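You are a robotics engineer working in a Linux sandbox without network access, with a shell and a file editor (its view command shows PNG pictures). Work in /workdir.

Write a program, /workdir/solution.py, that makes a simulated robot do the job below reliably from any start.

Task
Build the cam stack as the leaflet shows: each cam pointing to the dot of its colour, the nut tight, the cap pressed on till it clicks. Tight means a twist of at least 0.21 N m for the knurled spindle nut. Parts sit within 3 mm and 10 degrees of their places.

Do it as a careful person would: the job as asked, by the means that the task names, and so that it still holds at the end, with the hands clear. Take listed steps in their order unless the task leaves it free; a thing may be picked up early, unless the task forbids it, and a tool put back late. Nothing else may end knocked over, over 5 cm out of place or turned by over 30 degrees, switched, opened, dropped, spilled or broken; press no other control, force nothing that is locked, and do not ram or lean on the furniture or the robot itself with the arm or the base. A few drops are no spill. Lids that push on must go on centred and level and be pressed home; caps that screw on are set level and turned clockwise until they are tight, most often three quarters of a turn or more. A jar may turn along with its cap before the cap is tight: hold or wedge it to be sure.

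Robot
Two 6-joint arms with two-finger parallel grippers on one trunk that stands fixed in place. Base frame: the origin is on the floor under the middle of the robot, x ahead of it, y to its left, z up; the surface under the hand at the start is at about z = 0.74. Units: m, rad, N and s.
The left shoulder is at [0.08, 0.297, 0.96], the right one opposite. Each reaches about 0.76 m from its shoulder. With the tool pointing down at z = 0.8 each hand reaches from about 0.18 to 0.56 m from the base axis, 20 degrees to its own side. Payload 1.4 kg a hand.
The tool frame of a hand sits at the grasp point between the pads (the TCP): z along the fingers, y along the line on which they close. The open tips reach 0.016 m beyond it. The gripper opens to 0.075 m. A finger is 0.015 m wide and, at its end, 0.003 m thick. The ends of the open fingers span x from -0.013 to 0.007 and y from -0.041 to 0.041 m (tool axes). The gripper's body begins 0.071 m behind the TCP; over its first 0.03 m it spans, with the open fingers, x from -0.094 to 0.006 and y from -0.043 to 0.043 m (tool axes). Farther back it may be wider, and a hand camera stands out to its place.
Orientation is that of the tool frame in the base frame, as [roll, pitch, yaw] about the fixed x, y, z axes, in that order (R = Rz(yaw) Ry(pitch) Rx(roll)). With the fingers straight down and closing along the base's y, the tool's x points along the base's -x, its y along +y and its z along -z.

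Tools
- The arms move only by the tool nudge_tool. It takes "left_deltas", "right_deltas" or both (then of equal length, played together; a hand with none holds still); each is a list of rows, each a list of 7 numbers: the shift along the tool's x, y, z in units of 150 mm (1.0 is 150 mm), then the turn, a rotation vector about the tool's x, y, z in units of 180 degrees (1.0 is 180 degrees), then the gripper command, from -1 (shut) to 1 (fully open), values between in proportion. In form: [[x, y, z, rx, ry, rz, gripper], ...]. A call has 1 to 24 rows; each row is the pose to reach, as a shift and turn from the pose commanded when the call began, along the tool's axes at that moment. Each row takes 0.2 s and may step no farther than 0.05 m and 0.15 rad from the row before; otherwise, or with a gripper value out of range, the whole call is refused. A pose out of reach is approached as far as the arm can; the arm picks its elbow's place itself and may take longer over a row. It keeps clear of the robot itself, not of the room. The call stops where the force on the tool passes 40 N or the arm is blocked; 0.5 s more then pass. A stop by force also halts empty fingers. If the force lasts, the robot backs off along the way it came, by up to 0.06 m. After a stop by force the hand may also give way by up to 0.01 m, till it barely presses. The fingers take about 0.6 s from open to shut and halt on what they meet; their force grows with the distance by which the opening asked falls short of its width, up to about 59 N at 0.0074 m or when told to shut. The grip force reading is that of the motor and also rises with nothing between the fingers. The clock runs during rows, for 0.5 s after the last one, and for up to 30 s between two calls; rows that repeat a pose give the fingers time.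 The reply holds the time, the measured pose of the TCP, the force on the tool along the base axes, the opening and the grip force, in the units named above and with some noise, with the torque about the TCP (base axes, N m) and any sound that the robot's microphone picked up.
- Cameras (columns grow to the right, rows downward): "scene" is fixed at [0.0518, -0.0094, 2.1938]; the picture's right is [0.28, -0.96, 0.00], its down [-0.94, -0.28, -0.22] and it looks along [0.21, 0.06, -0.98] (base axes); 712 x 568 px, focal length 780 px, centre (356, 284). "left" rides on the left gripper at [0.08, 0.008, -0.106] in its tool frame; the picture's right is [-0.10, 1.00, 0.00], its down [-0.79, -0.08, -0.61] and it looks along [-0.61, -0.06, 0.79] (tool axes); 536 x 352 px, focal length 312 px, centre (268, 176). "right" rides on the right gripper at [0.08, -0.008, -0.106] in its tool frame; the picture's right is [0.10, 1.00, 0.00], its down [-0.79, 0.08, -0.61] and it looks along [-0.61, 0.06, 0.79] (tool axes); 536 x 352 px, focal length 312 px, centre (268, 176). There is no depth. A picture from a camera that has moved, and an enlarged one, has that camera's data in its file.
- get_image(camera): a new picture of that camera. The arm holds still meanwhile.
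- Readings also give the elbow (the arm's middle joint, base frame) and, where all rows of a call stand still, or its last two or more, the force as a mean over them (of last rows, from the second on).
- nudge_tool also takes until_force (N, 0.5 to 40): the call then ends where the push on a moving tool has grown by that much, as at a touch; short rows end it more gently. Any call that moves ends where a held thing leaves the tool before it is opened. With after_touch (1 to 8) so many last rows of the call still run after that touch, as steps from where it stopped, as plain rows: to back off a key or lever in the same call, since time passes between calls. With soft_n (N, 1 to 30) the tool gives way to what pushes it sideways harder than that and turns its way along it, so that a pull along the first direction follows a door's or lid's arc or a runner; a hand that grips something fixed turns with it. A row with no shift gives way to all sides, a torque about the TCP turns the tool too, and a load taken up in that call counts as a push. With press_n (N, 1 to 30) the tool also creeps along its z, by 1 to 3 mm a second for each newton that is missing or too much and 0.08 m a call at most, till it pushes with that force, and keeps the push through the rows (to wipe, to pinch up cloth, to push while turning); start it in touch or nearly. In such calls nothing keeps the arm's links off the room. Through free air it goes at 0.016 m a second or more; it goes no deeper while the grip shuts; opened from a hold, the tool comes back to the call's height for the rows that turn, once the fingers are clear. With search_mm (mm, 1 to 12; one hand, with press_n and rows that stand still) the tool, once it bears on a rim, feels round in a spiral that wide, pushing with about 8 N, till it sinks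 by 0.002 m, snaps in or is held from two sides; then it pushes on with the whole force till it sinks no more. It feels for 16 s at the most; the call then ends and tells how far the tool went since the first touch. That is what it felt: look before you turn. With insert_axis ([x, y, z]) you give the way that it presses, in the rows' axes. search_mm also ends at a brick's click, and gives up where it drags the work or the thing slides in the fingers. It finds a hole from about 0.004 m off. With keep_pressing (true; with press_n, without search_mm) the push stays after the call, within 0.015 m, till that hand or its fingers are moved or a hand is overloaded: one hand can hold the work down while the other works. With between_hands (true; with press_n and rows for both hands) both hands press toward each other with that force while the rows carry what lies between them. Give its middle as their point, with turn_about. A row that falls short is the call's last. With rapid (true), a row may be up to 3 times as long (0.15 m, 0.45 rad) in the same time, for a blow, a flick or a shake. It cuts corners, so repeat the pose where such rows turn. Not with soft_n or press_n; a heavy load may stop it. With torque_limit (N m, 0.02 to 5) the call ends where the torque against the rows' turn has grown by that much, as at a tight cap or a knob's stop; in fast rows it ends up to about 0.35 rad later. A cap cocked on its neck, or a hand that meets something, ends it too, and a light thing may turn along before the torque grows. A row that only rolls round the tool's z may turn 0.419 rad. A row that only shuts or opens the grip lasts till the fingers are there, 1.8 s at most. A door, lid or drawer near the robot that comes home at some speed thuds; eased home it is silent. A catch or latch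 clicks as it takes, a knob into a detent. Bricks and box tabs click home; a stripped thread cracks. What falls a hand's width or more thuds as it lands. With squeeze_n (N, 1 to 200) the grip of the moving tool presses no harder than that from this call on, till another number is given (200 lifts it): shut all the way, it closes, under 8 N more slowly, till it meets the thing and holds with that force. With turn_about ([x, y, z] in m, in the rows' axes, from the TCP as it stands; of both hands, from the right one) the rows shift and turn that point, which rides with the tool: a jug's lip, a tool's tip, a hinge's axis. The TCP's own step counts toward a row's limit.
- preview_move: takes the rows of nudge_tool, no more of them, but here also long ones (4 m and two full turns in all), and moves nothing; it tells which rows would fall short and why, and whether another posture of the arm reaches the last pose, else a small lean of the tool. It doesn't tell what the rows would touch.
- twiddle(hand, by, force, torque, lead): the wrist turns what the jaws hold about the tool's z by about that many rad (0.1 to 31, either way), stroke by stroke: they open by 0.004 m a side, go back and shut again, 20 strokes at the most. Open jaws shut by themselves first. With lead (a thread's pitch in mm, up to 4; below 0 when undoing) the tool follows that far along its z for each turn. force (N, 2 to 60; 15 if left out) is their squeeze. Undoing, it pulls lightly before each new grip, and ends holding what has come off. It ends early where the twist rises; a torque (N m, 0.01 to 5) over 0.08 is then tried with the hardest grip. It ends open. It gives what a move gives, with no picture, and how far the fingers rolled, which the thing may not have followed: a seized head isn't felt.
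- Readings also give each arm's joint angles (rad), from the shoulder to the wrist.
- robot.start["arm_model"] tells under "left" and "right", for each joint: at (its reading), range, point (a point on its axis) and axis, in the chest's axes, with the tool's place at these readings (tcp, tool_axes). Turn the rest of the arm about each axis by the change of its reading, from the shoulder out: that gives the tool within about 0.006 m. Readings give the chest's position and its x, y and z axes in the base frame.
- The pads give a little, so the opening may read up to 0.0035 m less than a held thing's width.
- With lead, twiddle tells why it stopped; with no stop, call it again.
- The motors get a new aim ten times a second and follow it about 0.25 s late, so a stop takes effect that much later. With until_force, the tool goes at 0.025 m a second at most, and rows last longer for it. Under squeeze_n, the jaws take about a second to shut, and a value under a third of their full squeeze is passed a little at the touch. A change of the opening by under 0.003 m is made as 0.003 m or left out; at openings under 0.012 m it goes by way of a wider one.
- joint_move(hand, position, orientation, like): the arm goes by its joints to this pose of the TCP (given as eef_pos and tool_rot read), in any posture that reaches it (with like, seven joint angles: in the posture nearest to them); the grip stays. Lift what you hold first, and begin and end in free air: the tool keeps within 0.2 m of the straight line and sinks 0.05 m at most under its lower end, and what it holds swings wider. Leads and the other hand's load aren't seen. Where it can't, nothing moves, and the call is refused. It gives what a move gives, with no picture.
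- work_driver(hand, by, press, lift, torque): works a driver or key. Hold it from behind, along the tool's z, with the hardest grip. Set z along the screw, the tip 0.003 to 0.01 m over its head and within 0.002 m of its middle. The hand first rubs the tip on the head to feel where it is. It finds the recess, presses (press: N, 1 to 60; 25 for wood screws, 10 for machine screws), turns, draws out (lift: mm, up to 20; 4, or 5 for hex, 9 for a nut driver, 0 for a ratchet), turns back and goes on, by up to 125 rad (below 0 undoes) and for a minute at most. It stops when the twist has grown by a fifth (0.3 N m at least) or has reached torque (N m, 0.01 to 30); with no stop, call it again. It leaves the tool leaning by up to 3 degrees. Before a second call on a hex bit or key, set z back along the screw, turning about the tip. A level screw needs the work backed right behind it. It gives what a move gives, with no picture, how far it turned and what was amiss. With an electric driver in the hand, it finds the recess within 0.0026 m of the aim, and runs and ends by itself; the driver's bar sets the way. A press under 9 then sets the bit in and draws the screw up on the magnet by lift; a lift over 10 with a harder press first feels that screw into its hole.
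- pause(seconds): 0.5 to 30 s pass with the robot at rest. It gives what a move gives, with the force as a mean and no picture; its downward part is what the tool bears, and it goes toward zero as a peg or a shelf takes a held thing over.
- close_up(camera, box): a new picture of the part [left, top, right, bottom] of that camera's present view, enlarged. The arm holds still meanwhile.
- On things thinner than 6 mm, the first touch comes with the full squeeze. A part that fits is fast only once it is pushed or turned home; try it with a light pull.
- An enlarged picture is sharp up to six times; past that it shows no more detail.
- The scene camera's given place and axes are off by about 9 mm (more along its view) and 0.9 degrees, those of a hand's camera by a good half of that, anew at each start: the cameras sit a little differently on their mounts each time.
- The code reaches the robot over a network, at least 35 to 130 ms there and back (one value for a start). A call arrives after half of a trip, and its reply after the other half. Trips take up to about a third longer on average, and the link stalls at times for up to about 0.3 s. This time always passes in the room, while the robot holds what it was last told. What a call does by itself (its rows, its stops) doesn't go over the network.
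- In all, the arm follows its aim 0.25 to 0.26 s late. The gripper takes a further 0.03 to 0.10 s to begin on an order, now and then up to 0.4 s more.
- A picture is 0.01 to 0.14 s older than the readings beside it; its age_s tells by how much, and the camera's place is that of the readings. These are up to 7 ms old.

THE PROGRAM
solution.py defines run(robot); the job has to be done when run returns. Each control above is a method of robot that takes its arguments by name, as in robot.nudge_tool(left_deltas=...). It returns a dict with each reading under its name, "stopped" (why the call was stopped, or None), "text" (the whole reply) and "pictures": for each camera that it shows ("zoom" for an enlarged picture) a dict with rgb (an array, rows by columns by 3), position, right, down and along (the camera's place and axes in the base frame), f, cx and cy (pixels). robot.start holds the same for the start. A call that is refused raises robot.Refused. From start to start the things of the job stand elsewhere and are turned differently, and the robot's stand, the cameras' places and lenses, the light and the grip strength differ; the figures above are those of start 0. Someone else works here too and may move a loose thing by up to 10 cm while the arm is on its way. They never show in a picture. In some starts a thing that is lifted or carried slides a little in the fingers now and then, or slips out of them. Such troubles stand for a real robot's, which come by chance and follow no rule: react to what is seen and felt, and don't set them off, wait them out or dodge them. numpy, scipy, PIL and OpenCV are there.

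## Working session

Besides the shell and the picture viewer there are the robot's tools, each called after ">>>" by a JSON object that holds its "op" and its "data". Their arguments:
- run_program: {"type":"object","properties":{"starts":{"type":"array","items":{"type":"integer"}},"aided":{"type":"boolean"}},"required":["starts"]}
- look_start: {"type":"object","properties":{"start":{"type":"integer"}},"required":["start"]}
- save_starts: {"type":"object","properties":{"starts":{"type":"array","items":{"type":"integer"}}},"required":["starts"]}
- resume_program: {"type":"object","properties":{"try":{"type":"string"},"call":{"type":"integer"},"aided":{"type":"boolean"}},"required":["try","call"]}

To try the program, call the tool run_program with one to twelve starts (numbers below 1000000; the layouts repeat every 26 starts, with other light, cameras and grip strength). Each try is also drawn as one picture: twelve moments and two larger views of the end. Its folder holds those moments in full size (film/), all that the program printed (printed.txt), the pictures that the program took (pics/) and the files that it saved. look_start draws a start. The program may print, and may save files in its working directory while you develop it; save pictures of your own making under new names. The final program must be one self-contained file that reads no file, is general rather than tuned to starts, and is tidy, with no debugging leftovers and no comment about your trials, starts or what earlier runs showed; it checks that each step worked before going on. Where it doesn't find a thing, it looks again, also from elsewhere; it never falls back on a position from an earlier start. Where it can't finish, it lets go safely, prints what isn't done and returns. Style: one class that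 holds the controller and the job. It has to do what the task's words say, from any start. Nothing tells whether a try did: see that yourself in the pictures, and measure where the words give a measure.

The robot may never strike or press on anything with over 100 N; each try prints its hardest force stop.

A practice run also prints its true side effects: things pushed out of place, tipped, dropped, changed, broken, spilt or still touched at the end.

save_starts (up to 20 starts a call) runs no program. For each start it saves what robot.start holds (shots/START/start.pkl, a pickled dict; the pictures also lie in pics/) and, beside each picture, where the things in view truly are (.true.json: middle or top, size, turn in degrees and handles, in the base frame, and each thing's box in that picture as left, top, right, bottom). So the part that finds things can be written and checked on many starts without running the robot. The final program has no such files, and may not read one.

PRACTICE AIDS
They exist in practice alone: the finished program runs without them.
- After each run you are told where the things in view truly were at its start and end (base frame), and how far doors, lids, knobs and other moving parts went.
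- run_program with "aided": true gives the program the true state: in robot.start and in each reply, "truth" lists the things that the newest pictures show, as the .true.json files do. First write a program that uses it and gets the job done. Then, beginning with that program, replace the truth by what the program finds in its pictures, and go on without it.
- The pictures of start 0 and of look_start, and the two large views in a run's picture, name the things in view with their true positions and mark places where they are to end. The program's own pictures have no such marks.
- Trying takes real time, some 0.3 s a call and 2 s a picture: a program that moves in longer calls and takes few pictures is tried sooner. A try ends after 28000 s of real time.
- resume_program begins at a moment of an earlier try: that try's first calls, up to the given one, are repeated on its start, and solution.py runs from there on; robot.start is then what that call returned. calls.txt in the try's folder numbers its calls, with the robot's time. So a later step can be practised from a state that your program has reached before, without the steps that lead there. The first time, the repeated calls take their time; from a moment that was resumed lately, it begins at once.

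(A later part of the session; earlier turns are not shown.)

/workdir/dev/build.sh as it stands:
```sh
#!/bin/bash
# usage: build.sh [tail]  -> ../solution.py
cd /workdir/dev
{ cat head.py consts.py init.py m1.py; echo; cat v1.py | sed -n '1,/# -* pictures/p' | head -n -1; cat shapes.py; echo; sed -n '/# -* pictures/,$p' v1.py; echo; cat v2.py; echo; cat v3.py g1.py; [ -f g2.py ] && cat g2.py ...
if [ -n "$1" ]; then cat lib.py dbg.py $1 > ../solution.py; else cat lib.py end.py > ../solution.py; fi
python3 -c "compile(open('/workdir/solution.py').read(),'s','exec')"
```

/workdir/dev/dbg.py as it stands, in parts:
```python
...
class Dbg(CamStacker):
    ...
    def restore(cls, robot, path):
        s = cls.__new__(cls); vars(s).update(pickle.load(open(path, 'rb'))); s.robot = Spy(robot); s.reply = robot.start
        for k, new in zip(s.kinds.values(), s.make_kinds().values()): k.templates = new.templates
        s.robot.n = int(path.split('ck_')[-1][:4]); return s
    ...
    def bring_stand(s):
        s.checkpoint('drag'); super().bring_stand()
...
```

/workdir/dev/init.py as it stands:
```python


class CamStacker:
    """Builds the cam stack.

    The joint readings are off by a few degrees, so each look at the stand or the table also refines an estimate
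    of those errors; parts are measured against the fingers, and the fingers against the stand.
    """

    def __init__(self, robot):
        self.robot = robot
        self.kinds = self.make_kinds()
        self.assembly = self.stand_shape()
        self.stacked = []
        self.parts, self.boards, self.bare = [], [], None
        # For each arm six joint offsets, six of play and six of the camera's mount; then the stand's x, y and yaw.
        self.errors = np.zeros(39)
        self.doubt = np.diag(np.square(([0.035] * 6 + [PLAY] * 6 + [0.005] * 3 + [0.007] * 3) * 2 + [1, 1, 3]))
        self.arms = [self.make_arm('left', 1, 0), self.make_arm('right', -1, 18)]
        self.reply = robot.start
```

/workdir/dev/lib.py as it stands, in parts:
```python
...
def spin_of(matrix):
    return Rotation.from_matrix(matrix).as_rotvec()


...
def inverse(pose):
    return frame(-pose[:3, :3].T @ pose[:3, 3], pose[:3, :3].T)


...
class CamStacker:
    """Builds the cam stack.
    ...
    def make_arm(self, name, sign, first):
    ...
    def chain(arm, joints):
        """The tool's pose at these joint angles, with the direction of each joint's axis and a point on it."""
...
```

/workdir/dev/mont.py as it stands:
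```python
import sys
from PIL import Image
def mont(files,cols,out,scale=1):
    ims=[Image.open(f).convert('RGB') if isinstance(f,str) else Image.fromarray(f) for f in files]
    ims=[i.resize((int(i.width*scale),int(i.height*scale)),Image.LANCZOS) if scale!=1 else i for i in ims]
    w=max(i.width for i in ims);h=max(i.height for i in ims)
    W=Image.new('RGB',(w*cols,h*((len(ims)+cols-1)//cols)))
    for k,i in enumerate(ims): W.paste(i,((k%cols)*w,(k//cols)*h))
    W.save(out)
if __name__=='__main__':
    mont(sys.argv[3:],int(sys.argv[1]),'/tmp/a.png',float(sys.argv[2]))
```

```bash
cd /workdir/dev; cat v1.py shapes.py v2.py
```

```text
    # ------------------------------------------------------------------ shapes

    @staticmethod
    def lathe(profile, angles=None, closed=True, spacing=1.0, faint=()):
        """Edge samples of a body given by loops (radius, height) in mm; a radius may vary with the angle."""
        angles = np.arange(72) * 5 * DEG if angles is None else angles
        loops = np.array([np.c_[r * np.cos(angles), r * np.sin(angles), np.full(len(angles), z)] for r, z in profile])
        ahead = np.roll(loops, -1, axis=1)
        normals = unit(np.cross(np.roll(ahead, -1, axis=0) - loops, np.roll(loops, -1, axis=0) - ahead))
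        rows = []
        for k in range(len(loops)):
            if closed or 0 < k < len(loops) - 1:
                length = np.linalg.norm(ahead[k] - loops[k], axis=1)
                rows.append(np.c_[(loops[k] + ahead[k]) / 2, unit(ahead[k] - loops[k]), normals[k - 1], normals[k],
                                  length, np.full(len(angles), 0.3 if k in faint else 1.0)])
            rise = loops[(k + 1) % len(loops)] - loops[k]
            if (closed or k < len(loops) - 1) and abs(rise[0, 2]) > 1.2:
                count = int(np.ceil(abs(rise[0, 2]) / spacing))
                for share in (np.arange(count) + 0.5) / count:
                    rows.append(np.c_[loops[k] + share * rise, unit(rise), np.roll(normals[k], 1, axis=0), normals[k],
                                      np.linalg.norm(rise, axis=1) / count, np.ones(len(angles))])
        return np.vstack(rows)

    @staticmethod
    def shape(edges, slabs):
        """A shape from edge samples and from solid slabs (bottom, top, inner radius, outer radius), all in mm."""
        creased = np.einsum('ij,ij->i', edges[:, 6:9], edges[:, 9:12]) < np.cos(25 * DEG)
        slabs = [(z0 * MM, z1 * MM, np.broadcast_to(r0, 360) * MM, np.broadcast_to(r1, 360) * MM)
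                 for z0, z1, r0, r1 in slabs]
        points = edges[:, :3] * MM
        middle = (points.min(axis=0) + points.max(axis=0)) / 2
        return Record(points=points, tangents=edges[:, 3:6], left=edges[:, 6:9], right=edges[:, 9:12],
                      length=edges[:, 12] * MM, trust=edges[:, 13], creased=creased, slabs=slabs,
                      middle=middle, span=np.linalg.norm(points - middle, axis=1).max())

    @staticmethod
    def hexagon(flats, angles):
        return flats / 2 / np.cos(angles % (60 * DEG) - 30 * DEG)

    @staticmethod
    def teardrop(base, nose, tip, angles):
        """Radius of the hull of a circle at the origin and a smaller one whose far side lies at tip."""
        normals = np.arange(1440) * 0.25 * DEG
        support = np.maximum(base, (tip - nose) * np.cos(normals) + nose)
        return (support / np.maximum(np.cos(angles[:, None] - normals), 1e-6)).min(axis=1)

    @staticmethod
    def hidden(points, eye, bodies):
        """Which points are screened from the eye by one of the (shape, pose) bodies."""
        blocked = np.zeros(len(points), bool)
        for shape, pose in bodies:
            back = inverse(pose)
            start = apply(back, points)
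            way = unit(apply(back, eye) - start)
            rate = np.where(np.abs(way[:, 2]) < 1e-6, 1e-6, way[:, 2])
            level = np.maximum(np.einsum('ij,ij->i', way[:, :2], way[:, :2]), 1e-9)
            nearest = -np.einsum('ij,ij->i', start[:, :2], way[:, :2]) / level
            miss = np.linalg.norm(start[:, :2] + nearest[:, None] * way[:, :2], axis=1)
            for bottom, top, inner, outer in shape.slabs:
                half = np.sqrt(np.maximum(outer.max() ** 2 - miss ** 2, 0) / level)
                a, b = (bottom - start[:, 2]) / rate, (top - start[:, 2]) / rate
                enter = np.maximum(np.maximum(np.minimum(a, b), nearest - half), 0.3 * MM)
                leave = np.minimum(np.maximum(a, b), nearest + half)
                rays = np.flatnonzero((leave > enter) & ~blocked)
                steps = enter[rays, None] + (leave - enter)[rays, None] * np.linspace(0.01, 0.99, 9)
                x = start[rays, 0, None] + steps * way[rays, 0, None]
                y = start[rays, 1, None] + steps * way[rays, 1, None]
                sector, radius = np.rint(np.arctan2(y, x) / DEG).astype(int) % 360, np.hypot(x, y)
                blocked[rays] = ((radius > inner[sector]) & (radius < outer[sector])).any(axis=1)
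        return blocked

    def visible(self, shape, pose, eye, others=()):
        """Indices of the edge samples that show from the eye, and whether each lies on an outline."""
        towards = apply(inverse(pose), eye) - shape.points
        left = np.einsum('ij,ij->i', shape.left, towards) > 0
        right = np.einsum('ij,ij->i', shape.right, towards) > 0
        index = np.flatnonzero((left != right) | (left & shape.creased))
        index = index[~self.hidden(apply(pose, shape.points[index]), eye, [(shape, pose), *others])]
        return index, (left != right)[index]

    # ---------------------------------------------------------------- pictures

    @staticmethod
    def make_view(picture, pose):
        """A picture with the pose of its camera (columns: right, down, along, position)."""
        rgb = np.asarray(picture['rgb'])
        return Record(rgb=rgb, smooth=cv2.GaussianBlur(rgb.astype(np.float32), (0, 0), 0.8), pose=pose, f=picture['f'],
                      centre=np.array([picture['cx'], picture['cy']]) - 0.5, size=np.array(rgb.shape[1::-1]),
                      free=np.ones(rgb.shape[:2], bool))

    @staticmethod
    def project(view, points):
        local = apply(inverse(view.pose), points)
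        return view.centre + view.f * local[..., :2] / np.maximum(local[..., 2:], 1e-3)

    @staticmethod
    def ray(view, pixels):
        flat = (np.asarray(pixels, float) - view.centre) / view.f
        return unit(np.concatenate([flat, np.ones_like(flat[..., :1])], axis=-1)) @ view.pose[:3, :3].T

    def on_plane(self, view, pixels, height):
        way = self.ray(view, pixels)
        return view.pose[:3, 3] + way * (height - view.pose[2, 3]) / np.minimum(way[..., 2:], -1e-3)

    def outline(self, view, shape, pose, index):
        """Pixels, unit normals, pixel lengths and pose Jacobians of edge samples, and which are in free view."""
        points = apply(pose, shape.points[index])
        local = apply(inverse(view.pose), points)
        depth = np.maximum(local[:, 2:], 1e-3)
        flat = local[:, :2] / depth
        pixels = view.centre + view.f * flat
        tangent = shape.tangents[index] @ (view.pose[:3, :3].T @ pose[:3, :3]).T
        tangent = view.f * (tangent[:, :2] - flat * tangent[:, 2:]) / depth
        normals = unit(tangent[:, ::-1] * [1, -1])
        pull = (view.f * np.c_[normals, -(normals * flat).sum(axis=1)] / depth) @ view.pose[:3, :3].T
        inside = ((pixels > 3) & (pixels < view.size - 4)).all(axis=1) & (local[:, 2] > 0.02)
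        inside[inside] = view.free[pixels[inside, 1].astype(int), pixels[inside, 0].astype(int)]
        return (pixels, normals, np.linalg.norm(tangent, axis=1) * shape.length[index],
                np.c_[pull, np.cross(points - pose[:3, 3], pull)], inside)

    @staticmethod
    def contrast(view, pixels, normals, span):
        """Colour contrast across edges, at whole-pixel offsets from -span to span along their normals."""
        offsets = np.arange(-span - 1, span + 2)
        line = (pixels[:, None] + offsets[:, None] * normals[:, None]).astype(np.float32)
        side = (normals[:, None, ::-1] * [1.5, -1.5]).astype(np.float32)
        colour = sum(cv2.remap(view.smooth, line + k * side, None, cv2.INTER_LINEAR, borderMode=cv2.BORDER_REPLICATE)
                     for k in (-1, 0, 1)) / 3
        change = colour[:, 2:] - colour[:, :-2]
        grey = change.mean(axis=2)
        hue = ((change - grey[..., None]) ** 2).sum(axis=2)
        return np.sqrt(grey ** 2 + hue) / (colour.mean(axis=(1, 2))[:, None] + 30)

    def edge_offsets(self, view, pixels, normals, sigma):
        """Offset and strength of the likeliest edge near each sample."""
        span = int(2.5 * sigma) + 2
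        level = self.contrast(view, pixels, normals, span)
        low, mid, high = level[:, :-2], level[:, 1:-1], level[:, 2:]
        place = np.arange(-span + 1, span) + np.clip(0.5 * (high - low) / np.maximum(2 * mid - low - high, 1e-6), -1, 1)
        strength = np.where((mid >= low) & (mid > high), mid ** 2 / (mid ** 2 + 0.04 ** 2), 0)
        best = np.argmax(strength * np.sqrt(mid) * np.exp(-0.5 * (place / sigma) ** 2), axis=1)
        rows = np.arange(len(pixels))
        return place[rows, best], strength[rows, best]

    def fit(self, views, shape, pose, sigmas=(8, 5, 3, 2, 1.5, 1.2), others=(), prior=None):
        """Draws the shape's edges onto the pictures' edges. prior is a pose with the inverse covariance of its error."""
        found = Record(pose=pose, score=0.0, seen=0.0, info=np.zeros((6, 6)))
        for sigma in sigmas:
            sets = []
            shown = {}
            for view in views:
                eye = view.pose[:3, 3]
                if eye.tobytes() not in shown:
                    shown[eye.tobytes()] = self.visible(shape, pose, eye, others)
                index, rim = shown[eye.tobytes()]
                pixels, normals, length, jacobian, inside = self.outline(view, shape, pose, index)
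                if inside.sum() > 5:
                    offset, strength = self.edge_offsets(view, pixels[inside], normals[inside], sigma)
                    weight = np.minimum(length, 5) * np.where(rim, 1, 0.6 * shape.trust[index])
                    sets.append(np.c_[jacobian[inside], offset, strength, weight[inside], normals[inside]])
                    found.seen = max(found.seen if len(sets) > 1 else 0, length[inside].sum() / length.sum())
            if not sets:
                return Record(pose=pose, score=0.0, seen=0.0, info=np.zeros((6, 6)))
            data = np.vstack(sets)
            jacobian, offset, strength, weight = data[:, :6], data[:, 6], data[:, 7], data[:, 8]
            damping = np.diag([1 / 0.01 ** 2] * 3 + [1 / 0.3 ** 2] * 3)
            step = np.zeros(6)
            for scale in (sigma, 0.7 * sigma, 0.5 * sigma, 0.5 * sigma):
                trust = weight * strength / (1 + ((offset - jacobian @ step) / scale) ** 2) ** 2 / (10 * sigma ** 2)
                found.info = (jacobian.T * trust) @ jacobian
                system, push = found.info + damping, jacobian.T @ (trust * offset)
                if prior is not None:
                    system, push = system + prior[1], push + prior[1] @ gap(prior[0], pose)
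                step = np.linalg.solve(system, push)
            pose = found.pose = moved(pose, step)
            hits = strength * np.exp(-0.5 * ((offset - jacobian @ step) / 1.0) ** 2)
            ways = weight[:, None] * (data[:, 9:] @ WAYS) ** 2 + 1e-9
            found.score = (hits @ ways / ways.sum(axis=0)).min()
        return found


    def cam_shape(self):
        angles = np.unique(np.r_[0:360:5, 1:10:2, 351:360:2]) * DEG
        every = np.arange(360) * DEG
        rim, hole, mouth = self.teardrop(18, 5, 31, angles), self.hexagon(14.3, angles), self.hexagon(16.3, angles)
        edges = self.lathe([(rim, -4.45), (rim, 4.45), (mouth, 4.45), (hole, 3.45), (hole, -3.45), (mouth, -4.45)], angles)
        return self.shape(edges, [(-4.35, 4.35, self.hexagon(16.5, every), self.teardrop(17.8, 4.8, 30.8, every)),
                                  (-3.45, 3.45, self.hexagon(14.5, every), 17)])

    def tube_shape(self, outer, inner, half, ease=0.5, bevel=0.8):
        edges = self.lathe([(outer - ease, -half), (outer, ease - half), (outer, half - ease), (outer - ease, half),
                            (inner + bevel, half), (inner, half - bevel), (inner, bevel - half), (inner + bevel, -half)])
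        return self.shape(edges, [(0.1 - half, half - 0.1, inner + bevel + 0.1, outer - ease - 0.1),
                                  (bevel - half, half - bevel, inner + 0.1, outer - 0.1)])

    def nut_shape(self):
        edges = self.lathe([(10, -7.5), (10, -2.4), (14.9, -2.4), (15.7, -1.6), (15.7, 6.7), (14.9, 7.5), (5.95, 7.5),
                            (5.15, 6.7), (5.15, -6.7), (5.95, -7.5)], faint=(3, 4))
        return self.shape(edges, [(-2.3, 7.4, 6.05, 14.8), (-1.6, 6.7, 5.25, 15.6), (-7.4, -2.2, 5.95, 9.9)])

    def cap_shape(self):
        edges = self.lathe([(0.01, 1), (4.05, 1), (4.05, -10.2), (4.85, -11), (11, -11), (11, -5.2), (14.1, -3.7),
                            (14.7, -3), (14.7, 8.3), (12.4, 11), (0.01, 11)], closed=False, faint=(6, 7, 8))
        return self.shape(edges, [(-10.9, -5, 4.85, 10.9), (-5.2, 10.9, -1, 10.9), (-3, 8.3, -1, 14.6)])

    def stand_shape(self):
        angles = np.arange(72) * 5 * DEG
        six = self.hexagon(13.92, angles)
        deck, step, shoulder, thread, top = np.array([DECK, STEP, HEX_TOP, THREAD_TOP, PIN_TOP]) / MM
        edges = [self.lathe([(1, 2), (53.5, 2), (53.5, deck - 1.2), (52.3, deck), (1, deck)], np.arange(180) * 2 * DEG, False, 2, (2, 3)),
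                 self.lathe([(20, deck + 0.3), (11.7, deck + 0.3), (11.7, step), (1, step)], angles, False, 2),
                 self.lathe([(11.7, step), (six, step), (six, shoulder - 2), (6.15, shoulder), (4.92, shoulder), (4.92, thread),
                             (3.97, thread + 0.01), (3.97, top - 1.3), (2.67, top), (0.01, top)], angles, False, 2, (2, 3, 4, 5, 6))]
        for centre in DOT_PLACES / MM:
            dot = self.lathe([(7.5, deck - 1), (7.5, deck), (0.01, deck)], angles[::2], False)
            dot[:, :2] += centre[:2]
            dot[:, 6:9] = -UP
            edges.append(dot)
        return self.shape(np.vstack(edges), [(0.1, deck - 1.2, -1, 53.4), (deck - 1, step - 0.1, -1, 11.6),
                                             (step, shoulder - 2, -1, self.hexagon(13.6, np.arange(360) * DEG)),
                                             (shoulder - 2, thread, -1, 4.8), (thread, top - 1.3, -1, 3.85)])

    @staticmethod
    def strokes(corners, left, right, spacing):
        """Edge samples along the straight lines between corners, with the normals of the faces that meet there."""
        rows = []
        for a, b in zip(corners, corners[1:]):
            count = int(np.linalg.norm(b - a) / spacing) + 1
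            rows += [np.r_[a + (b - a) * (k + 0.5) / count, unit(b - a), left, right, np.linalg.norm(b - a) / count, 1] for k in range(count)]
        return rows

    def board_shape(self):
        corners = np.array([[1, 1, 0], [-1, 1, 0], [-1, -1, 0], [1, -1, 0], [1, 1, 0]]) * BOARD / MM
        rows = [self.strokes([a + level * UP * BOARD / MM, b + level * UP * BOARD / MM], unit(a + b), level * UP, 4)
                for a, b in zip(corners, corners[1:]) for level in (-1, 1)]
        return self.shape(np.vstack(rows), [])

    def finger_shape(self):
        sides = [(FINGER + [0, OPEN / 2, 0]) * [1, side, 1] / MM for side in (1, -1)]
        return self.shape(np.vstack([self.strokes(corners, [1, 0, 0], [-1, 0, 0], 1) for corners in sides]), [])
    @staticmethod
    def edge_maps(image):
        """For eight directions of the normal, how clearly an edge runs at each pixel."""
        image = cv2.GaussianBlur(image.astype(np.float32), (0, 0), 0.6)
        light = cv2.blur(image.mean(axis=2), (7, 7)) + 30
        slopes = []
        for order in ((1, 0), (0, 1)):
            slope = cv2.Sobel(image, cv2.CV_32F, *order) / 4
            grey = slope.mean(axis=2, keepdims=True)
            slopes.append(np.concatenate([grey, slope - grey], axis=2) / light[..., None])
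        xx, xy, yy = (slopes[0] ** 2).sum(axis=2), (slopes[0] * slopes[1]).sum(axis=2), (slopes[1] ** 2).sum(axis=2)
        across = [np.sqrt(np.maximum(np.cos(a) ** 2 * xx + np.sin(2 * a) * xy + np.sin(a) ** 2 * yy, 0))
                  for a in np.arange(8) * np.pi / 8]
        maps = []
        for k in range(8):
            clear = np.maximum(across[k] - across[k - 4], 0).astype(np.float32)
            facing = (clear / (across[k] + 1e-6)).astype(np.float32)
            level = clear ** 2 / (clear ** 2 + 0.06 ** 2) * facing
            maps.append(cv2.GaussianBlur(level, (0, 0), 0.8))
        return np.array(maps)

    @staticmethod
    def slide(maps, pixels, normals, span):
        """The mean edge response of a set of samples for every shift up to span pixels."""
        size = 2 * span + 1
        windows = np.lib.stride_tricks.sliding_window_view(maps, (size, size), axis=(1, 2))
        corner = np.clip(np.rint(pixels).astype(int) - span, 0, np.array(windows.shape[2:0:-1]) - 1)
        bins = np.rint(np.arctan2(normals[..., 1], normals[..., 0]) * 8 / np.pi).astype(int) % 8
        return windows[bins, corner[..., 1], corner[..., 0]].mean(axis=-3)


    def make_templates(self, shape, views):
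        """The shape's edges as seen from each (elevation, azimuth), turned in the picture in steps of ten degrees."""
        turns, points, normals, lengths = [], [], [], []
        for polar, azimuth in views:
            rotation = rot_x(np.pi - polar * DEG) @ rot_z(-azimuth * DEG)
            index, rim = self.visible(shape, frame([0, 0, 0.3] - rotation @ shape.middle, rotation), np.zeros(3))
            tangents = (shape.tangents[index] @ rotation.T)[:, :2]
            weight = np.cumsum(np.linalg.norm(tangents, axis=1) * shape.length[index] * np.where(rim, 1, 0.6 * shape.trust[index]))
            chosen = np.searchsorted(weight, (np.arange(56) + 0.5) / 56 * weight[-1])
            for roll in np.arange(36) * 10 * DEG:
                turns.append(rot_z(roll) @ rotation)
                points.append(((shape.points[index[chosen]] - shape.middle) @ turns[-1].T)[:, :2])
                normals.append(tangents[chosen] @ rot_z(roll + np.pi / 2)[:2, :2].T)
                lengths.append(weight[-1])
        return Record(turns=np.array(turns), points=np.array(points), normals=np.array(normals),
                      merit=(np.array(lengths) / max(lengths)) ** 0.3)

    def patch(self, view, point, scale, half):
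        """The view as a camera turned straight at the point would show it, at scale pixels to the metre."""
        eye = view.pose[:3, 3]
        pose = frame(eye, turn_onto(view.pose[:3, 2], point - eye) @ view.pose[:3, :3])
        aimed = Record(pose=pose, f=scale * np.linalg.norm(point - eye), centre=np.array([half, half]))
        pixels = self.project(view, eye + self.ray(aimed, np.dstack(np.mgrid[:2 * half + 1, :2 * half + 1][::-1]))).astype(np.float32)
        source = cv2.GaussianBlur(view.rgb, (0, 0), max(0.4 * view.f / aimed.f, 0.3))
        rgb = cv2.remap(source, pixels, None, cv2.INTER_LINEAR, borderMode=cv2.BORDER_REPLICATE)
        result = self.make_view(dict(rgb=rgb, f=aimed.f, cx=half + 0.5, cy=half + 0.5), pose)
        result.free = cv2.remap(view.free.astype(np.uint8), pixels, None, cv2.INTER_NEAREST) > 0
        return result

    def search(self, view, kind, point, slack=0.007):
        """The best fit of a kind of part near the point, whichever way it may lie."""
        scale = 26 / kind.shape.span
        span = int(slack * scale) + 1
        patch = self.patch(view, point, scale, 32 + span)
        maps = np.array([cv2.dilate(level, np.ones((2, 2))) for level in self.edge_maps(patch.rgb)])
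        maps = np.where(cv2.erode(patch.free.astype(np.uint8), np.ones((5, 5))), maps, np.float32(0.15))
        stock = kind.templates
        pixels = stock.points * scale + patch.centre + 0.5
        scores = np.concatenate([self.slide(maps, pixels[k:k + 200], stock.normals[k:k + 200], span) for k in range(0, len(pixels), 200)])
        scores = scores.reshape(len(pixels), -1)
        merit = scores.max(axis=1) * stock.merit
        turns = patch.pose[:3, :3] @ stock.turns
        level = np.abs(turns[:, 2, 2]) > np.cos(13 * DEG)
        fits = []
        for attempt in range(5):
            k = np.argmax(merit * level if attempt == 0 else merit)
            shift = np.array(np.unravel_index(scores[k].argmax(), (2 * span + 1,) * 2))[::-1] - span
            middle = patch.pose[:3, 3] + self.ray(patch, patch.centre + shift) * patch.f / scale
            pose = frame(middle - turns[k] @ kind.shape.middle, turns[k])
            fits.append(self.fit([patch], kind.shape, pose, (2, 1.5, 1.2), prior=(pose, ROUGH_PRIOR)))
            fits[-1].merit = stock.merit[k]
            same = turns[:, :, 2] @ turns[k, :, 2]
            same = np.abs(same) if kind.flips else same
            same = np.minimum(same, turns[:, :, 0] @ turns[k, :, 0]) if kind.keyed else same
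            merit = np.where(same > np.cos(18 * DEG), 0, merit)
        ratio = max(view.f / patch.f, 1)
        fits.sort(key=lambda found: -found.score * found.merit)
        way = unit(point - view.pose[:3, 3])
        axis = fits[0].pose[:3, 2]
        mirrored = moved(fits[0].pose, np.r_[0, 0, 0, spin_of(turn_onto(axis, axis - 2 * (axis @ way) * way))])
        if abs(axis @ way) < 0.4:
            fits[2] = Record(pose=mirrored, merit=fits[0].merit)
        finer = []
        for rough in fits[:3]:
            finer.append(self.fit([view], kind.shape, rough.pose, (1.5 * ratio, ratio, 1.5, 1.2), prior=(rough.pose, ROUGH_PRIOR)))
            finer[-1].merit = rough.merit
        return max(finer, key=lambda found: found.score * found.merit)

    def make_kinds(self):
        """Each kind of part: its radius, half its height, the band of its side that is gripped, and its symmetry."""
        half_globe = [(polar, 0) for polar in (0, 14, 27, 39, 50, 60, 70, 80, 89)]
        globe = half_globe + [(180 - polar, 0) for polar, _ in half_globe]
        every_side = [(polar, azimuth) for polar, _ in half_globe
                      for azimuth in np.linspace(0, 360, int(1 + 17 * np.sin(polar * DEG)), endpoint=False)]
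        kinds = {}
        for name, shape, radius, half, band, views in (
                ('cam', self.cam_shape(), 0.018, 0.0045, (-0.0045, 0.0045), every_side),
                ('ring', self.tube_shape(12, 8.2, 4.5), 0.012, 0.0045, (-0.0045, 0.0045), half_globe),
                ('sleeve', self.tube_shape(9, 4.25, 7), 0.009, 0.007, (-0.007, 0.007), half_globe),
                ('nut', self.nut_shape(), 0.016, 0.0075, (-0.0025, 0.0075), globe),
                ('cap', self.cap_shape(), 0.015, 0.011, (-0.003, 0.0085), globe)):
            kinds[name] = Record(name=name, shape=shape, radius=radius, half=half, band=band, keyed=name == 'cam',
                                 flips=views is not globe, templates=self.make_templates(shape, views))
        return kinds
```

```bash
cd /workdir/dev; cat v3.py; cat off.py
```

```text
    # ------------------------------------------------------------- calibration

    @property
    def stand(self):
        return frame([*self.errors[-3:-1], TABLE], rot_z(self.errors[-1]))

    def forget(self, indices, spread):
        """Lets these errors be found anew."""
        self.doubt[indices, :] = self.doubt[:, indices] = 0
        self.doubt[indices, indices] = np.square(spread)

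    def loosen(self, arm, turned):
        """What is known of the joints' play fades as they turn."""
        play, kept = arm.slot[6:12], np.exp(-turned)
        self.errors[play] *= kept
        self.doubt[play, :] *= kept
        self.doubt[:, play] *= kept
        self.doubt[play, play] += (1 - kept ** 2) * PLAY ** 2

    def sensitivity(self, view, place, target):
        """How the errors shift a thing seen at the place against the stand, the table or the fingers."""
        arm = view.arm
        tool, axes, points = self.chain(arm, view.joints + self.bias(arm))
        rates = np.zeros((6, len(self.errors)))
        rates[:3, arm.slot[12:15]] = tool[:3, :3]
        rates[:, arm.slot[15:]] = self.rates(tool[:3, :3].T, view.pose[:3, 3], place)
        if target != 'fingers':
            rates[:, arm.slot[:12]] = np.tile(self.rates(axes, points, place), 2)
        if target == 'stand':
            rates[[0, 1, 5], [-3, -2, -1]] = -1
        return rates

    def learn(self, views, found, target, expected=None, loose=np.zeros(6)):
        """Updates the arm's errors from a fit whose true pose is known but for the loose directions."""
        view = views[0]
        local = inverse(view.pose) @ found.pose
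        sight = np.r_[found.pose[:3, 3] - view.pose[:3, 3], 0, 0, 0]
        noise = np.linalg.inv(found.info + np.eye(6)) + np.diag(FIT_NOISE ** 2 + loose ** 2) + np.outer(sight, sight) * 0.004 ** 2
        before = self.errors.copy()
        for _ in range(3):
            seen = self.refresh(view).pose @ local
            rates = self.sensitivity(view, seen[:3, 3], target)
            surprise = gap(self.stand if target == 'stand' else expected, seen) + rates @ (self.errors - before)
            weight = np.linalg.inv(rates @ self.doubt @ rates.T + noise)
            gain = self.doubt @ rates.T @ weight
            self.errors = before + gain @ surprise
        agrees = surprise @ weight @ surprise < 50
        if agrees:
            self.doubt = self.doubt - gain @ rates @ self.doubt
            self.doubt = (self.doubt + self.doubt.T) / 2
        else:
            self.errors = before
        for view in views:
            found.pose = self.refresh(view).pose @ local
        return agrees

    def refresh(self, view):
        view.pose = self.tool(view.arm, view.joints) @ self.lens(view.arm)
        return view

    def look(self, arm, points=None, pad=12):
        """A new picture from the hand, enlarged around the points if any are given."""
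        if points is None:
            picture = self.robot.get_image(camera=arm.name)['pictures'][arm.name]
        else:
            arm.camera.pose, size = self.tool(arm) @ self.lens(arm), arm.camera.size
            pixels = np.clip(self.project(arm.camera, points), 0, size)
            half = np.clip((np.ptp(pixels, axis=0) / 2 + pad) / size, 0.1, 0.5).max() * size
            middle = np.clip((pixels.min(axis=0) + pixels.max(axis=0)) / 2, half, size - half)
            box = np.rint(np.r_[middle - half, middle + half]).astype(int).tolist()
            picture = self.robot.close_up(camera=arm.name, box=box)['pictures']['zoom']
        self.sharpen(arm, self.read_camera(picture) @ inverse(arm.mount))
        view = self.make_view(picture, None)
        view.arm, view.joints, view.width = arm, arm.joints, arm.width
        self.mask_hand(self.refresh(view))
        if points is None:
            tints = self.chroma(view.smooth)[view.free & (view.smooth.mean(axis=2) > 60)]
            tints = tints[(tints[:, 1] > 0.09) & (np.abs(tints[:, 0]) < 0.4)]
            if len(tints) > 5000:
                arm.cast = np.median(tints, axis=0) - TABLE_TINT
        return view

    def mask_hand(self, view):
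        """Marks the pixels that the hand itself covers."""
        root = np.array([[7.2, 27, -52], [7.2, 27, -75], [7.2, 0.3, -75], [-70, 0.3, -55]]) * MM
        faces = [np.r_[root[1::-1], FINGER[:7], root[2:3]], np.r_[root[2:3], FINGER[6:], root[3:]]]
        faces = [(face + [0, view.width / 2, 0]) * [1, side, 1] for face in faces for side in (1, -1)]
        faces.append(np.array([[8, 60, -60], [8, -60, -60], [8, -60, -85], [8, 60, -85]]) * MM)
        mask = np.zeros(view.free.shape, np.uint8)
        for face in faces:
            corners = np.rint(self.project(view, apply(self.tool(view.arm, view.joints), face))).astype(np.int32)
            cv2.fillPoly(mask, [corners], 1)
            cv2.polylines(mask, [corners], True, 1, int(view.f / 80) + 2)
        view.free = mask == 0

    def calibrate_camera(self, arm, views):
        """Finds where the camera sits on the hand from the open fingers' outline, which all the views share."""
        last, shape = self.refresh(views[-1]), self.finger_shape()
        picture = dict(rgb=np.mean([view.rgb for view in views], axis=0), f=last.f, cx=last.centre[0] + 0.5, cy=last.centre[1] + 0.5)
        blend, tool = self.make_view(picture, last.pose), self.tool(arm, last.joints)
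        blend.arm, blend.joints = arm, last.joints
        maps, options = self.edge_maps(blend.rgb), []
        for offset in itertools.product(np.arange(-15, 16, 5) * MM, repeat=3):
            pose = tool @ frame(offset)
            scores = self.slide(maps, *self.outline(blend, shape, pose, np.arange(len(shape.points)))[:2], 7)
            shift = np.array(np.unravel_index(scores.argmax(), scores.shape))[::-1] - 7
            options.append((scores.max(), moved(pose, np.r_[blend.pose[:3, :2] @ shift * 0.125 / blend.f, 0, 0, 0])))
        belief = np.diag([0.008 ** -2] * 3 + [0.01 ** -2] * 3)
        found = self.fit([blend], shape, max(options, key=lambda option: option[0])[1], (5, 4, 3, 2, 1.5, 1.2), prior=(tool, belief))
        if found.score < 0.5 or not self.learn([blend], found, 'fingers', tool):
            raise Trouble('the %s camera does not show its fingers' % arm.name)
        for view in views:
            self.mask_hand(self.refresh(view))

    # ---------------------------------------------------------------- the stand

    @staticmethod
    def chroma(colours):
        level = np.log(colours + 8)
        return np.stack([0.866 * (level[..., 0] - level[..., 2]), level[..., 1] - (level[..., 0] + level[..., 2]) / 2], axis=-1)

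    def from_above(self, view, image, places, height):
        """The image's values at places on a level plane; zero where the view doesn't show them."""
        pixels = self.project(view, np.dstack([places, np.full(places.shape[:2], height)])).astype(np.float32)
        return cv2.remap((image * view.free).astype(np.float32), np.clip(pixels, -9, 9999), None, cv2.INTER_LINEAR)

    def spot_stand(self, view):
        """Looks all over a view for the stand's ring of dots."""
        places = np.dstack(np.mgrid[0.15:0.8:CELL / 2, -0.45:0.45:CELL / 2])
        tint = self.chroma(view.smooth) - view.arm.cast
        maps = []
        for name in DOTS:
            if name == 'white':
                like = 0.5 * np.log(view.smooth.min(axis=2) + 8) - 1.9
            else:
                turned = tint @ rot_z(HUES[name])[:2, :2]
                like = turned[..., 0] - 2 * np.abs(turned[..., 1])
            like = self.from_above(view, np.maximum(like, 0), places, TABLE + DECK)
            maps.append(np.maximum(cv2.GaussianBlur(like, (0, 0), 2) - 1.3 * cv2.blur(like, (13, 13)), 0))
        wide = [cv2.dilate(level / (level + 0.05), np.ones((4, 4))) for level in maps]
        options = []
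        for yaw in np.arange(0, 360, 8) * DEG:
            offsets = np.rint(DOT_PLACES @ rot_z(yaw).T / (CELL / 2)).astype(int)[:, :2]
            total = sum(np.roll(level, -offset, (0, 1)) for level, offset in zip(wide, offsets))[30:-30, 30:-30]
            options.append((total.max(), np.unravel_index(total.argmax(), total.shape) + offsets + 30))
        total, cells = max(options, key=lambda option: option[0])
        if total < 2:
            return None
        spots, weights = [], []
        for level, (row, column) in zip(maps, cells):
            window = np.s_[row - 5:row + 6, column - 5:column + 6]
            spots.append(np.average(places[window].reshape(-1, 2), axis=0, weights=level[window].ravel() ** 2 + 1e-12) @ [1, 1j])
            weights.append(level[window].max() / (level[window].max() + 0.05) + 1e-3)
        turn, centre = np.polyfit(DOT_PLACES[:, :2] @ [1, 1j], spots, 1, w=np.square(weights))
        deck = view.pose[:3, 3] + ([centre.real, centre.imag, TABLE + DECK] - view.pose[:3, 3]) / abs(turn)
        pose = frame(deck - DECK * UP, rot_z(np.angle(turn)))
        return self.fit([view], self.assembly, pose, (5, 5, 4, 3, 2, 1.5), self.carried(view.arm), (pose, 4 * ROUGH_PRIOR))

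    def carried(self, arm):
        return [] if arm.held is None else [(arm.held.kind.shape, self.tool(arm) @ arm.held.grasp)]

    def look_at_stand(self, arm, pose):
        rim = [[x * STAND_RADIUS, y * STAND_RADIUS, DECK] for x, y in ((1, 0), (0, 1), (-1, 0), (0, -1))]
        return self.look(arm, apply(pose, rim + [[0, 0, PIN_TOP + 0.005]]))

    def track_stand(self, views, pose=None):
        """Fits the stand near where it is thought to be and learns from it. Tells whether it was there."""
        rates = self.sensitivity(views[0], self.stand[:3, 3], 'stand')
        belief = np.linalg.inv(4 * (rates @ self.doubt @ rates.T + np.diag(FIT_NOISE ** 2)))
        prior = (self.stand, belief) if pose is None else (pose, ROUGH_PRIOR)
        found = self.fit(views, self.assembly, prior[0], (8, 5, 3, 2, 1.5, 1.2), self.carried(views[0].arm), prior)
        if found.score < 0.42:
            return False
        if self.learn(views, found, 'stand'):
            return True
        errors, doubt = self.errors.copy(), self.doubt.copy()
        self.errors[-3:] = *found.pose[:2, 3], heading(found.pose[:3, 0])
        self.forget([-3, -2, -1], [0.05, 0.05, 0.3])
        if self.learn(views, found, 'stand'):
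            return True
        self.errors, self.doubt = errors, doubt
        return False

    def sight_stand(self, arm, view=None):
        """Searches the hand's whole view for the stand."""
        found = self.spot_stand(view or self.look(arm))
        return found is not None and found.score > 0.3 and self.track_stand([self.look_at_stand(arm, found.pose)], found.pose)

    # ---------------------------------------------------------------- the table

    def map_table(self, views):
        """Finds the boards, and which cells of the table are bare."""
        greens = [np.clip(((self.chroma(view.smooth) - view.arm.cast)[..., 1] - 0.09) / 0.04, -1, 1) for view in views]
        evidence = np.clip(sum(self.from_above(view, green, GRID, TABLE + BOARD[2]) for view, green in zip(views, greens)), -1, 1)
        lit = [view.smooth[..., 1] > 0.4 * np.median(view.smooth[..., 1][view.free & (green > 0)]) for view, green in zip(views, greens)]
        votes = np.array([self.from_above(view, np.where(shown, green, -1), GRID, TABLE) for view, green, shown in zip(views, greens, lit)])
        self.bare = np.where(votes > 0, 2 * votes, votes).sum(axis=0) > 0.5
        offsets = np.dstack(np.mgrid[-48:49, -48:49]) * CELL
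        yaws = np.arange(0, 180, 4) * DEG
        scores = []
        for yaw in yaws:
            outside = (np.abs(offsets @ rot_z(yaw)[:2, :2]) - BOARD[:2]).max(axis=2)
            border, inside = (outside > 0) & (outside < 0.025), outside < 0
            scores.append(cv2.filter2D(evidence, -1, border / border.sum() - inside / inside.sum(), borderType=cv2.BORDER_CONSTANT))
        scores, self.boards = np.array(scores), []
        while scores.max() > 1.0 and len(self.boards) < 2:
            k, row, column = np.unravel_index(scores.argmax(), scores.shape)
            pose = frame([*GRID[row, column], TABLE + BOARD[2]], rot_z(yaws[k]))
            belief = np.diag(np.array([0.02, 0.02, 1e-4, 1e-4, 1e-4, 0.1]) ** -2)
            self.boards.append(self.fit(views, self.board_shape(), pose, (6, 4, 3, 2), prior=(pose, belief)).pose)
            scores[:, np.linalg.norm(GRID - GRID[row, column], axis=2) < 0.18] = 0

    def silhouette(self, view, points, grow=0):
        mask = np.zeros(view.free.shape, np.uint8)
        hull = cv2.convexHull(np.rint(np.clip(self.project(view, points), -9999, 9999)).astype(np.int32))
        cv2.fillPoly(mask, [hull], 1)
        if grow:
            cv2.polylines(mask, [hull], True, int(grow > 0), 2 * abs(grow) + 1)
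        return mask > 0

    def blobs(self, view):
        """Spots that stand out from the table and the boards by their colour, or merely by being dark."""
        tint, light = self.chroma(view.smooth) - view.arm.cast, view.smooth.mean(axis=2)
        vivid = np.hypot(tint[..., 0] - 0.04, tint[..., 1] - np.clip(tint[..., 1], 0, 0.2)) > 0.11 + 3 / light
        on_board, near_board = np.zeros((2, *light.shape), bool)
        for board in self.boards:
            corners = apply(board, np.array(list(itertools.product((1, -1), repeat=3))) * BOARD)
            on_board |= self.silhouette(view, corners[::2], -3)
            near_board |= self.silhouette(view, corners, 3)
        free = view.free.copy()
        for share in np.arange(0, 1, 0.2):
            layer = self.assembly.points[np.abs(self.assembly.points[:, 2] / PIN_TOP - share - 0.1) < 0.12]
            free &= ~self.silhouette(view, apply(self.stand, layer), 3)
        bright, dark = np.zeros((2, *light.shape), bool)
        for region in (on_board & free, ~near_board & free):
            plain = (region & ~vivid).astype(np.float32)
            usual = cv2.blur(light * plain, (45, 45)) / (cv2.blur(plain, (45, 45)) + 1e-4)
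            bright |= region & (light > np.where(near_board | (tint[..., 1] > 0.07), 1.3, 1.0) * usual + 8)
            dark |= region & (light < 0.75 * usual - 2)
        ground = near_board | ((tint[..., 1] > 0.09) & ~vivid)
        whole = cv2.erode(view.free.astype(np.uint8), np.ones((5, 5)), borderValue=0) > 0
        spots = []
        for mask, merely_dark in (((vivid & free) | bright, False), (dark, True)):
            mask = cv2.morphologyEx(mask.astype(np.uint8), cv2.MORPH_CLOSE, np.ones((3, 3)))
            _, labels, stats, _ = cv2.connectedComponentsWithStats(mask)
            for k in np.flatnonzero(stats[1:, 4] > 12) + 1:
                left, top, width, height, area = stats[k]
                point = self.on_plane(view, [left + (width - 1) / 2, top + (height - 1) / 2], TABLE + 0.016)
                scale = (point - view.pose[:3, 3]) @ view.pose[:3, 2] / view.f
                box = np.s_[max(top - 7, 0):top + height + 7, max(left - 7, 0):left + width + 7]
                pixels, size = np.nonzero(labels == k), max(width, height) * scale
                if (0.009 < size < 0.1 and area * scale ** 2 > 25e-6 and whole[pixels].all()
                        and ground[box][(labels[box] != k) & free[box]].mean() > 0.6
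                        and min(np.linalg.norm(point[:2] - SHOULDER[:2] * [1, side]) for side in (1, -1)) < 0.7):
                    spots.append(Record(view=view, point=point, size=size, dark=merely_dark, pixels=pixels))
        return spots

    def support(self, place):
        """The height of the table or board at the place."""
        over = any((np.abs(apply(inverse(board), place)[:2]) < BOARD[:2]).all() for board in self.boards)
        return TABLE + 2 * BOARD[2] * over

    def set_down(self, view, kind, pose):
        """The pose shifted along the line of sight until the part rests on the table or on a board."""
        sight, lowest = unit(pose[:3, 3] - view.pose[:3, 3]), apply(pose, kind.shape.points)[:, 2].min()
        options = []
        for height in (TABLE, TABLE + 2 * BOARD[2]):
            shift = sight * (height - lowest) / min(sight[2], -0.1)
            options.append((np.linalg.norm(shift) + (self.support(pose[:3, 3] + shift) != height), shift))
        return moved(pose, np.r_[min(options, key=lambda option: option[0])[1], 0, 0, 0])

    def identify(self, view, point, names, slack, pixels=None):
        """A part near the point in the view, as each of the named kinds would best explain it."""
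        guesses = {}
        for name in names:
            kind = self.kinds[name]
            found = self.search(view, kind, point, slack)
            pose = self.set_down(view, kind, found.pose)
            afloat = np.linalg.norm(pose[:3, 3] - found.pose[:3, 3]) / np.linalg.norm(point - view.pose[:3, 3])
            covered = 1 if pixels is None else self.silhouette(view, apply(found.pose, kind.shape.points), 1)[pixels].mean()
            tint = self.tint_of(view, kind, found.pose)
            merit = found.merit * found.score * found.seen ** 2 * covered * np.exp(-(afloat / 0.2) ** 2) * self.colour_match(name, tint)
            guesses[name] = Record(kind=kind, pose=pose, merit=merit, tint=tint, found=found)
        best = max(guesses.values(), key=lambda guess: guess.merit * guess.kind.shape.span ** 0.25)
        return Record(**vars(best), guesses=guesses)

    @staticmethod
    def colour_match(name, tint):
        """How well a tint suits a colour of cam or a kind of part, from 0 to 1."""
        strength = np.linalg.norm(tint)
        if name in ('white', 'cap'):
            return 1 / (1 + (strength / 0.22) ** 4)
        if name in HUES:
            return np.exp(-(wrap(heading(tint) - HUES[name]) / (35 * DEG)) ** 2) / (1 + (0.2 / (strength + 1e-6)) ** 4)
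        return 1.0

    def tint_of(self, view, kind, pose):
        """The colour of the more vivid of the surfaces that a part shows."""
        points = kind.shape.points[self.visible(kind.shape, pose, view.pose[:3, 3])[0]]
        points = points[np.linalg.norm(points[:, :2], axis=1) > 0.9 * kind.radius] * [0.8, 0.8, 1]
        pixels = np.clip(np.rint(self.project(view, apply(pose, points))).astype(int), 0, view.size - 1)
        colours = view.smooth[pixels[:, 1], pixels[:, 0]]
        tints = self.chroma(colours[colours.max(axis=1) >= 0.6 * np.percentile(colours.max(axis=1), 80)]) - view.arm.cast
        strength = np.linalg.norm(tints, axis=1)
        return np.median(tints[strength >= np.percentile(strength, 30)], axis=0)

    @staticmethod
    def middle(part):
        return apply(part.pose, part.kind.shape.middle)

    def note_part(self, part):
        """Enters a part in the list, in place of whatever was thought to lie there."""
        self.parts = [other for other in self.parts if not self.overlap(part, other)] + [part]

    def overlap(self, part, other):
        return np.linalg.norm((self.middle(part) - self.middle(other))[:2]) < 0.75 * (part.kind.shape.span + other.kind.shape.span)

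    def list_parts(self, views):
        """Notes the loose parts that the views show, each from the view that shows it best."""
        spots = [spot for view in views for spot in self.blobs(view)]
        parts, kept = [], []
        for spot in sorted(spots, key=lambda spot: spot.dark + np.linalg.norm(spot.point - spot.view.pose[:3, 3]) - 2 * spot.size):
            sight = unit(spot.point - spot.view.pose[:3, 3])
            near = [part.merit for part in parts if np.linalg.norm(np.cross(self.middle(part) - spot.point, sight)) < part.kind.shape.span + 0.003]
            if sum(near) < (0.4 if spot.dark else 0.7):
                names = ['cap'] if spot.dark else ['ring', 'sleeve', 'nut'] + ['cam'] * int(spot.size > 0.022)
                parts.append(self.identify(spot.view, spot.point, names, 0.013 if spot.dark or spot.size > 0.06 else 0.008, spot.pixels))
        for part in sorted(parts, key=lambda part: -part.merit):
            if part.merit > 0.3 and not any(self.overlap(part, other) for other in kept):
                kept.append(part)
                self.note_part(part)

    def allot(self):
        """For each step that is still to do, the listed part that best suits it, or None."""
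        names = ORDER[len(self.stacked):]
        suits = np.zeros((len(names), len(self.parts)))
        for (row, name), (column, part) in itertools.product(enumerate(names), enumerate(self.parts)):
            guess = part.guesses.get('cam' if name in DOTS else name)
            if guess is not None:
                suits[row, column] = guess.merit * (self.colour_match(name, guess.tint) if name in DOTS else 1)
        allotted = [None] * len(names)
        for row, column in zip(*linear_sum_assignment(-suits)):
            if suits[row, column] > 0.2:
                allotted[row] = part = self.parts[column]
                vars(part).update(vars(part.guesses['cam' if names[row] in DOTS else names[row]]))
        return allotted
import pickle,glob,sys,os,time,json
D=os.path.dirname(os.path.abspath(__file__))
exec(open(D+'/lib.py').read())
from mont import mont
np.set_printoptions(precision=4,suppress=True,linewidth=200)
KINDS=None
def load(folder,cls=None):
    global KINDS
    d=pickle.load(open(folder+'/state.pkl','rb'))
    cls=cls or CamStacker
    if KINDS is not None: cls.make_kinds=lambda s:KINDS
    J=cls(Record(start=d['start'])); KINDS=J.kinds
    J.errors,J.doubt=d['errors'],d['doubt']
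    for a,q in zip(J.arms,d['joints']): a.joints=q
    views=[]
    for v in d['views']:
        w=J.make_view(dict(rgb=v['rgb'],f=v['f'],cx=v['centre'][0]+.5,cy=v['centre'][1]+.5),v['pose'])
        w.free=np.unpackbits(v['free'])[:w.free.size].reshape(w.free.shape)>0
        w.arm=J.arms[v['arm']=='right']; w.arm.cast=v['cast']; w.joints=v['joints']; w.width=.075; J.mask_hand(w); views.append(w)
    things=[]
    for t in d['truths'][::-1]:
        for x in t or []:
            if not any(y['name']==x['name'] and (('ring' not in x['name'] and 'board' not in x['name']) or np.linalg.norm(np.subtract(y['centre'],x['centre']))<.012) for y in things): things.append(x)
    return J,views,things,d
def draw(J,view,items,scale=1,gamma=1,others=()):
    im=cv2.resize((255*(view.rgb/255.)**gamma).astype(np.uint8),None,fx=scale,fy=scale,interpolation=cv2.INTER_CUBIC)
    for shape,pose in items:
        idx,rim=J.visible(shape,pose,view.pose[:3,3],others)
        px,n,l,j,ins=J.outline(view,shape,pose,idx)
        for p,r in zip(px[ins],rim[ins]): cv2.circle(im,tuple(np.rint(((p+.5)*scale-.5)*16).astype(int)),8,(255,0,255) if r else (0,255,255),-1,cv2.LINE_AA,4)
    return im
```

```bash
cd /workdir/dev; cat > s3.py <<'EOF'
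class P(Dbg):
    def checkpoint(s, tag): pass
    def drive(s, arm, aims, **o):
        j0 = arm.joints.copy()
        ok = super().drive(arm, aims, **o)
        if np.abs(arm.joints - aims[-1]).max() > 0.12:
            np.set_printoptions(precision=2); print(j0, np.array(aims)[:6], arm.joints); print(s.reply['text']); print(s.reply.keys()); raise SystemExit
        return ok
def run(robot):
    J = P.restore(robot, '/workdir/runs/015_start6/ck_0048_drag.pkl')
    try: J.bring_stand()
    except SystemExit: pass
EOF
./build.sh s3.py
```

```text
(no output)
```

>>> {"op": "resume_program", "data": {"try": "015_start6", "call": 48, "aided": true}}

```text
start 6: the program ran to its end; ended at 93 s after 12 calls; force stops 0; side effects: none; picture: runs/017_start6/film.png
truly, at the start (base frame, m): spindle stand middle [0.522, -0.103, 0.826], turned 68.0 degrees; red cam middle [0.553, 0.272, 0.762], turned 72.0 degrees; brass spacer ring middle [0.457, -0.216, 0.762], turned -137.0 degrees; white cam middle [0.486, 0.198, 0.762], turned 138.0 degrees; brass spacer ring middle [0.374, -0.286, 0.744], turned -106.0 degrees; green cam middle [0.414, 0.179, 0.762], turned -120.0 degrees; brass spacer ring middle [0.402, -0.469, 0.744], turned 73.0 degrees; yellow cam middle [0.561, 0.182, 0.762], turned 21.0 degrees; brass spacer ring middle [0.627, -0.244, 0.744], turned 94.0 degrees; blue cam middle [0.551, 0.356, 0.762], turned 47.0 degrees; brass spacer ring middle [0.427, -0.421, 0.762], turned -36.0 degrees; orange cam middle [0.373, 0.313, 0.744], turned 59.0 degrees; bronze bearing sleeve middle [0.452, -0.367, 0.765], turned 9.0 degrees; knurled spindle nut middle [0.55, -0.351, 0.765], turned -90.0 degrees; black spindle cap middle [0.518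, -0.434, 0.769], turned -146.0 degrees; black parts board middle [0.51, -0.32, 0.749], turned -90.0 degrees
truly, at the end (base frame, m): spindle stand middle [0.37, 0.001, 0.826], turned 66.0 degrees; red cam middle [0.553, 0.272, 0.762], turned 72.0 degrees; brass spacer ring middle [0.457, -0.216, 0.762], turned -137.0 degrees; white cam middle [0.486, 0.198, 0.762], turned 138.0 degrees; brass spacer ring middle [0.374, -0.286, 0.744], turned -106.0 degrees; green cam middle [0.414, 0.179, 0.762], turned -120.0 degrees; brass spacer ring middle [0.402, -0.469, 0.744], turned 73.0 degrees; yellow cam middle [0.561, 0.182, 0.762], turned 21.0 degrees; brass spacer ring middle [0.627, -0.244, 0.744], turned 94.0 degrees; blue cam middle [0.551, 0.356, 0.762], turned 47.0 degrees; brass spacer ring middle [0.427, -0.421, 0.762], turned -36.0 degrees; orange cam middle [0.373, 0.313, 0.744], turned 59.0 degrees; bronze bearing sleeve middle [0.452, -0.367, 0.765], turned 9.0 degrees; knurled spindle nut middle [0.55, -0.351, 0.765], turned -90.0 degrees; black spindle cap middle [0.518, -0.434, 0.769], turned -146.0 degrees; black parts board middle [0.505, 0.263, 0.749], turned -87.0 degrees
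[1.23 0.8  1.68 0.74 2.62 1.7 ] [[1.23 0.75 1.68 0.78 2.62 1.7 ]
 [1.23 0.69 1.68 0.84 2.62 1.7 ]
 [1.23 0.6  1.68 0.94 2.62 1.7 ]
 [1.22 0.53 1.65 1.01 2.59 1.65]
 [1.18 0.53 1.6  1.04 2.5  1.51]
 [1.14 0.52 1.55 1.06 2.41 1.37]] [1.23 0.8  1.68 0.74 2.62 1.7 ]
time: 92.5
left_eef_pos: [0.2268, 0.4347, 0.99]
left_tool_rot: [-3.117, -0.058, 3.121]
left_wrist_force: [3.2, 0.9, 0.8]
left_moment: [-0.02, -0.07, -0.06]
left_gripper_width: 0.075
left_grasp_force: 0.1
left_joint angles: [-0.557, -0.03, 0.0, 1.827, 1.405, 1.581, -0.578]
left_elbow: [0.07, 0.3061, 1.2239]
right_eef_pos: [0.3068, 0.0339, 0.7924]
right_tool_rot: [3.084, 1.051, 2.693]
right_wrist_force: [1.0, -3.9, -0.8]
right_moment: [0.02, -0.04, 0.0]
right_gripper_width: 0.0747
right_grasp_force: 0.0
right_joint angles: [1.234, 0.799, 0.0, 1.682, 0.738, 2.621, 1.696]
right_elbow: [0.1291, -0.102, 1.1441]
right hand out of reach, approached as far as the arm can: row 1 (row 1: the arm would meet the robot's body; short by 0.02 m and 0.017 rad)
right joints allow a turn about the tool's z of: [0.349, 0.0]
chest position: [-0.0, 0.0001, 0.9602]
chest axes: [[1.0, 0.0, 0.0], [0.0, 1.0, 0.0], [0.0, 0.0, 1.0]]
dict_keys(['stopped', 'text', 'time', 'left_eef_pos', 'left_tool_rot', 'left_wrist_force', 'left_moment', 'left_gripper_width', 'left_grasp_force', 'left_joint angles', 'left_elbow', 'right_eef_pos', 'right_tool_rot', 'right_wrist_force', 'right_moment', 'right_gripper_width', 'right_grasp_force', 'right_joint angles', 'right_elbow', 'right hand out of reach, approached as far as the arm can', "right joints allow a turn about the tool's z of", 'chest position', 'chest axes', 'truth', 'pictures'])
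```

```bash
cd /workdir/dev; cat > p5.py <<'EOF'
import re
def run(robot):
    J = CamStacker.__new__(CamStacker); J.robot = robot; J.errors = np.zeros(39)
    J.arms = [J.make_arm('left', 1, 0), J.make_arm('right', -1, 18)]
    rng = np.random.default_rng(1); out = []
    for n in range(500):
        arm = J.arms[n % 2]
        while True:
            q = rng.uniform([0.2, -0.9, 0.8, -1.4, 0.3, -1.9], [1.7, 1.2, 2.9, 1.4, 2.9, 1.9])
            pose, ax, pts = J.chain(arm, q)
            if pose[2, 2] < -0.3 and 0.75 < pose[2, 3] < 1.15 and min(pts[3][0], pts[4][0], pose[0, 3]) < 0.2 and pose[0, 3] > 0.05: break
        path = np.linspace(arm.joints, q, 25)[1:]
        back = inverse(J.chain(arm, arm.joints)[0])
        shifts = [back @ J.chain(arm, a)[0] for a in path]
        rows = [[*(s[:3, 3] / 0.15).tolist(), *(spin_of(s[:3, :3]) / np.pi).tolist(), 1.0] for s in shifts]
        try: r = robot.preview_move(**{arm.name + '_deltas': rows})
        except robot.Refused as e: out.append((arm.name, path, 'REF ' + str(e))); continue
        out.append((arm.name, path, r['text']))
    pickle.dump((out, [a.joints for a in J.arms]), open('probe.pkl', 'wb'))
    for o in out[:4]: print(o[2][:500])
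EOF
./build.sh p5.py
```

```text
(no output)
```

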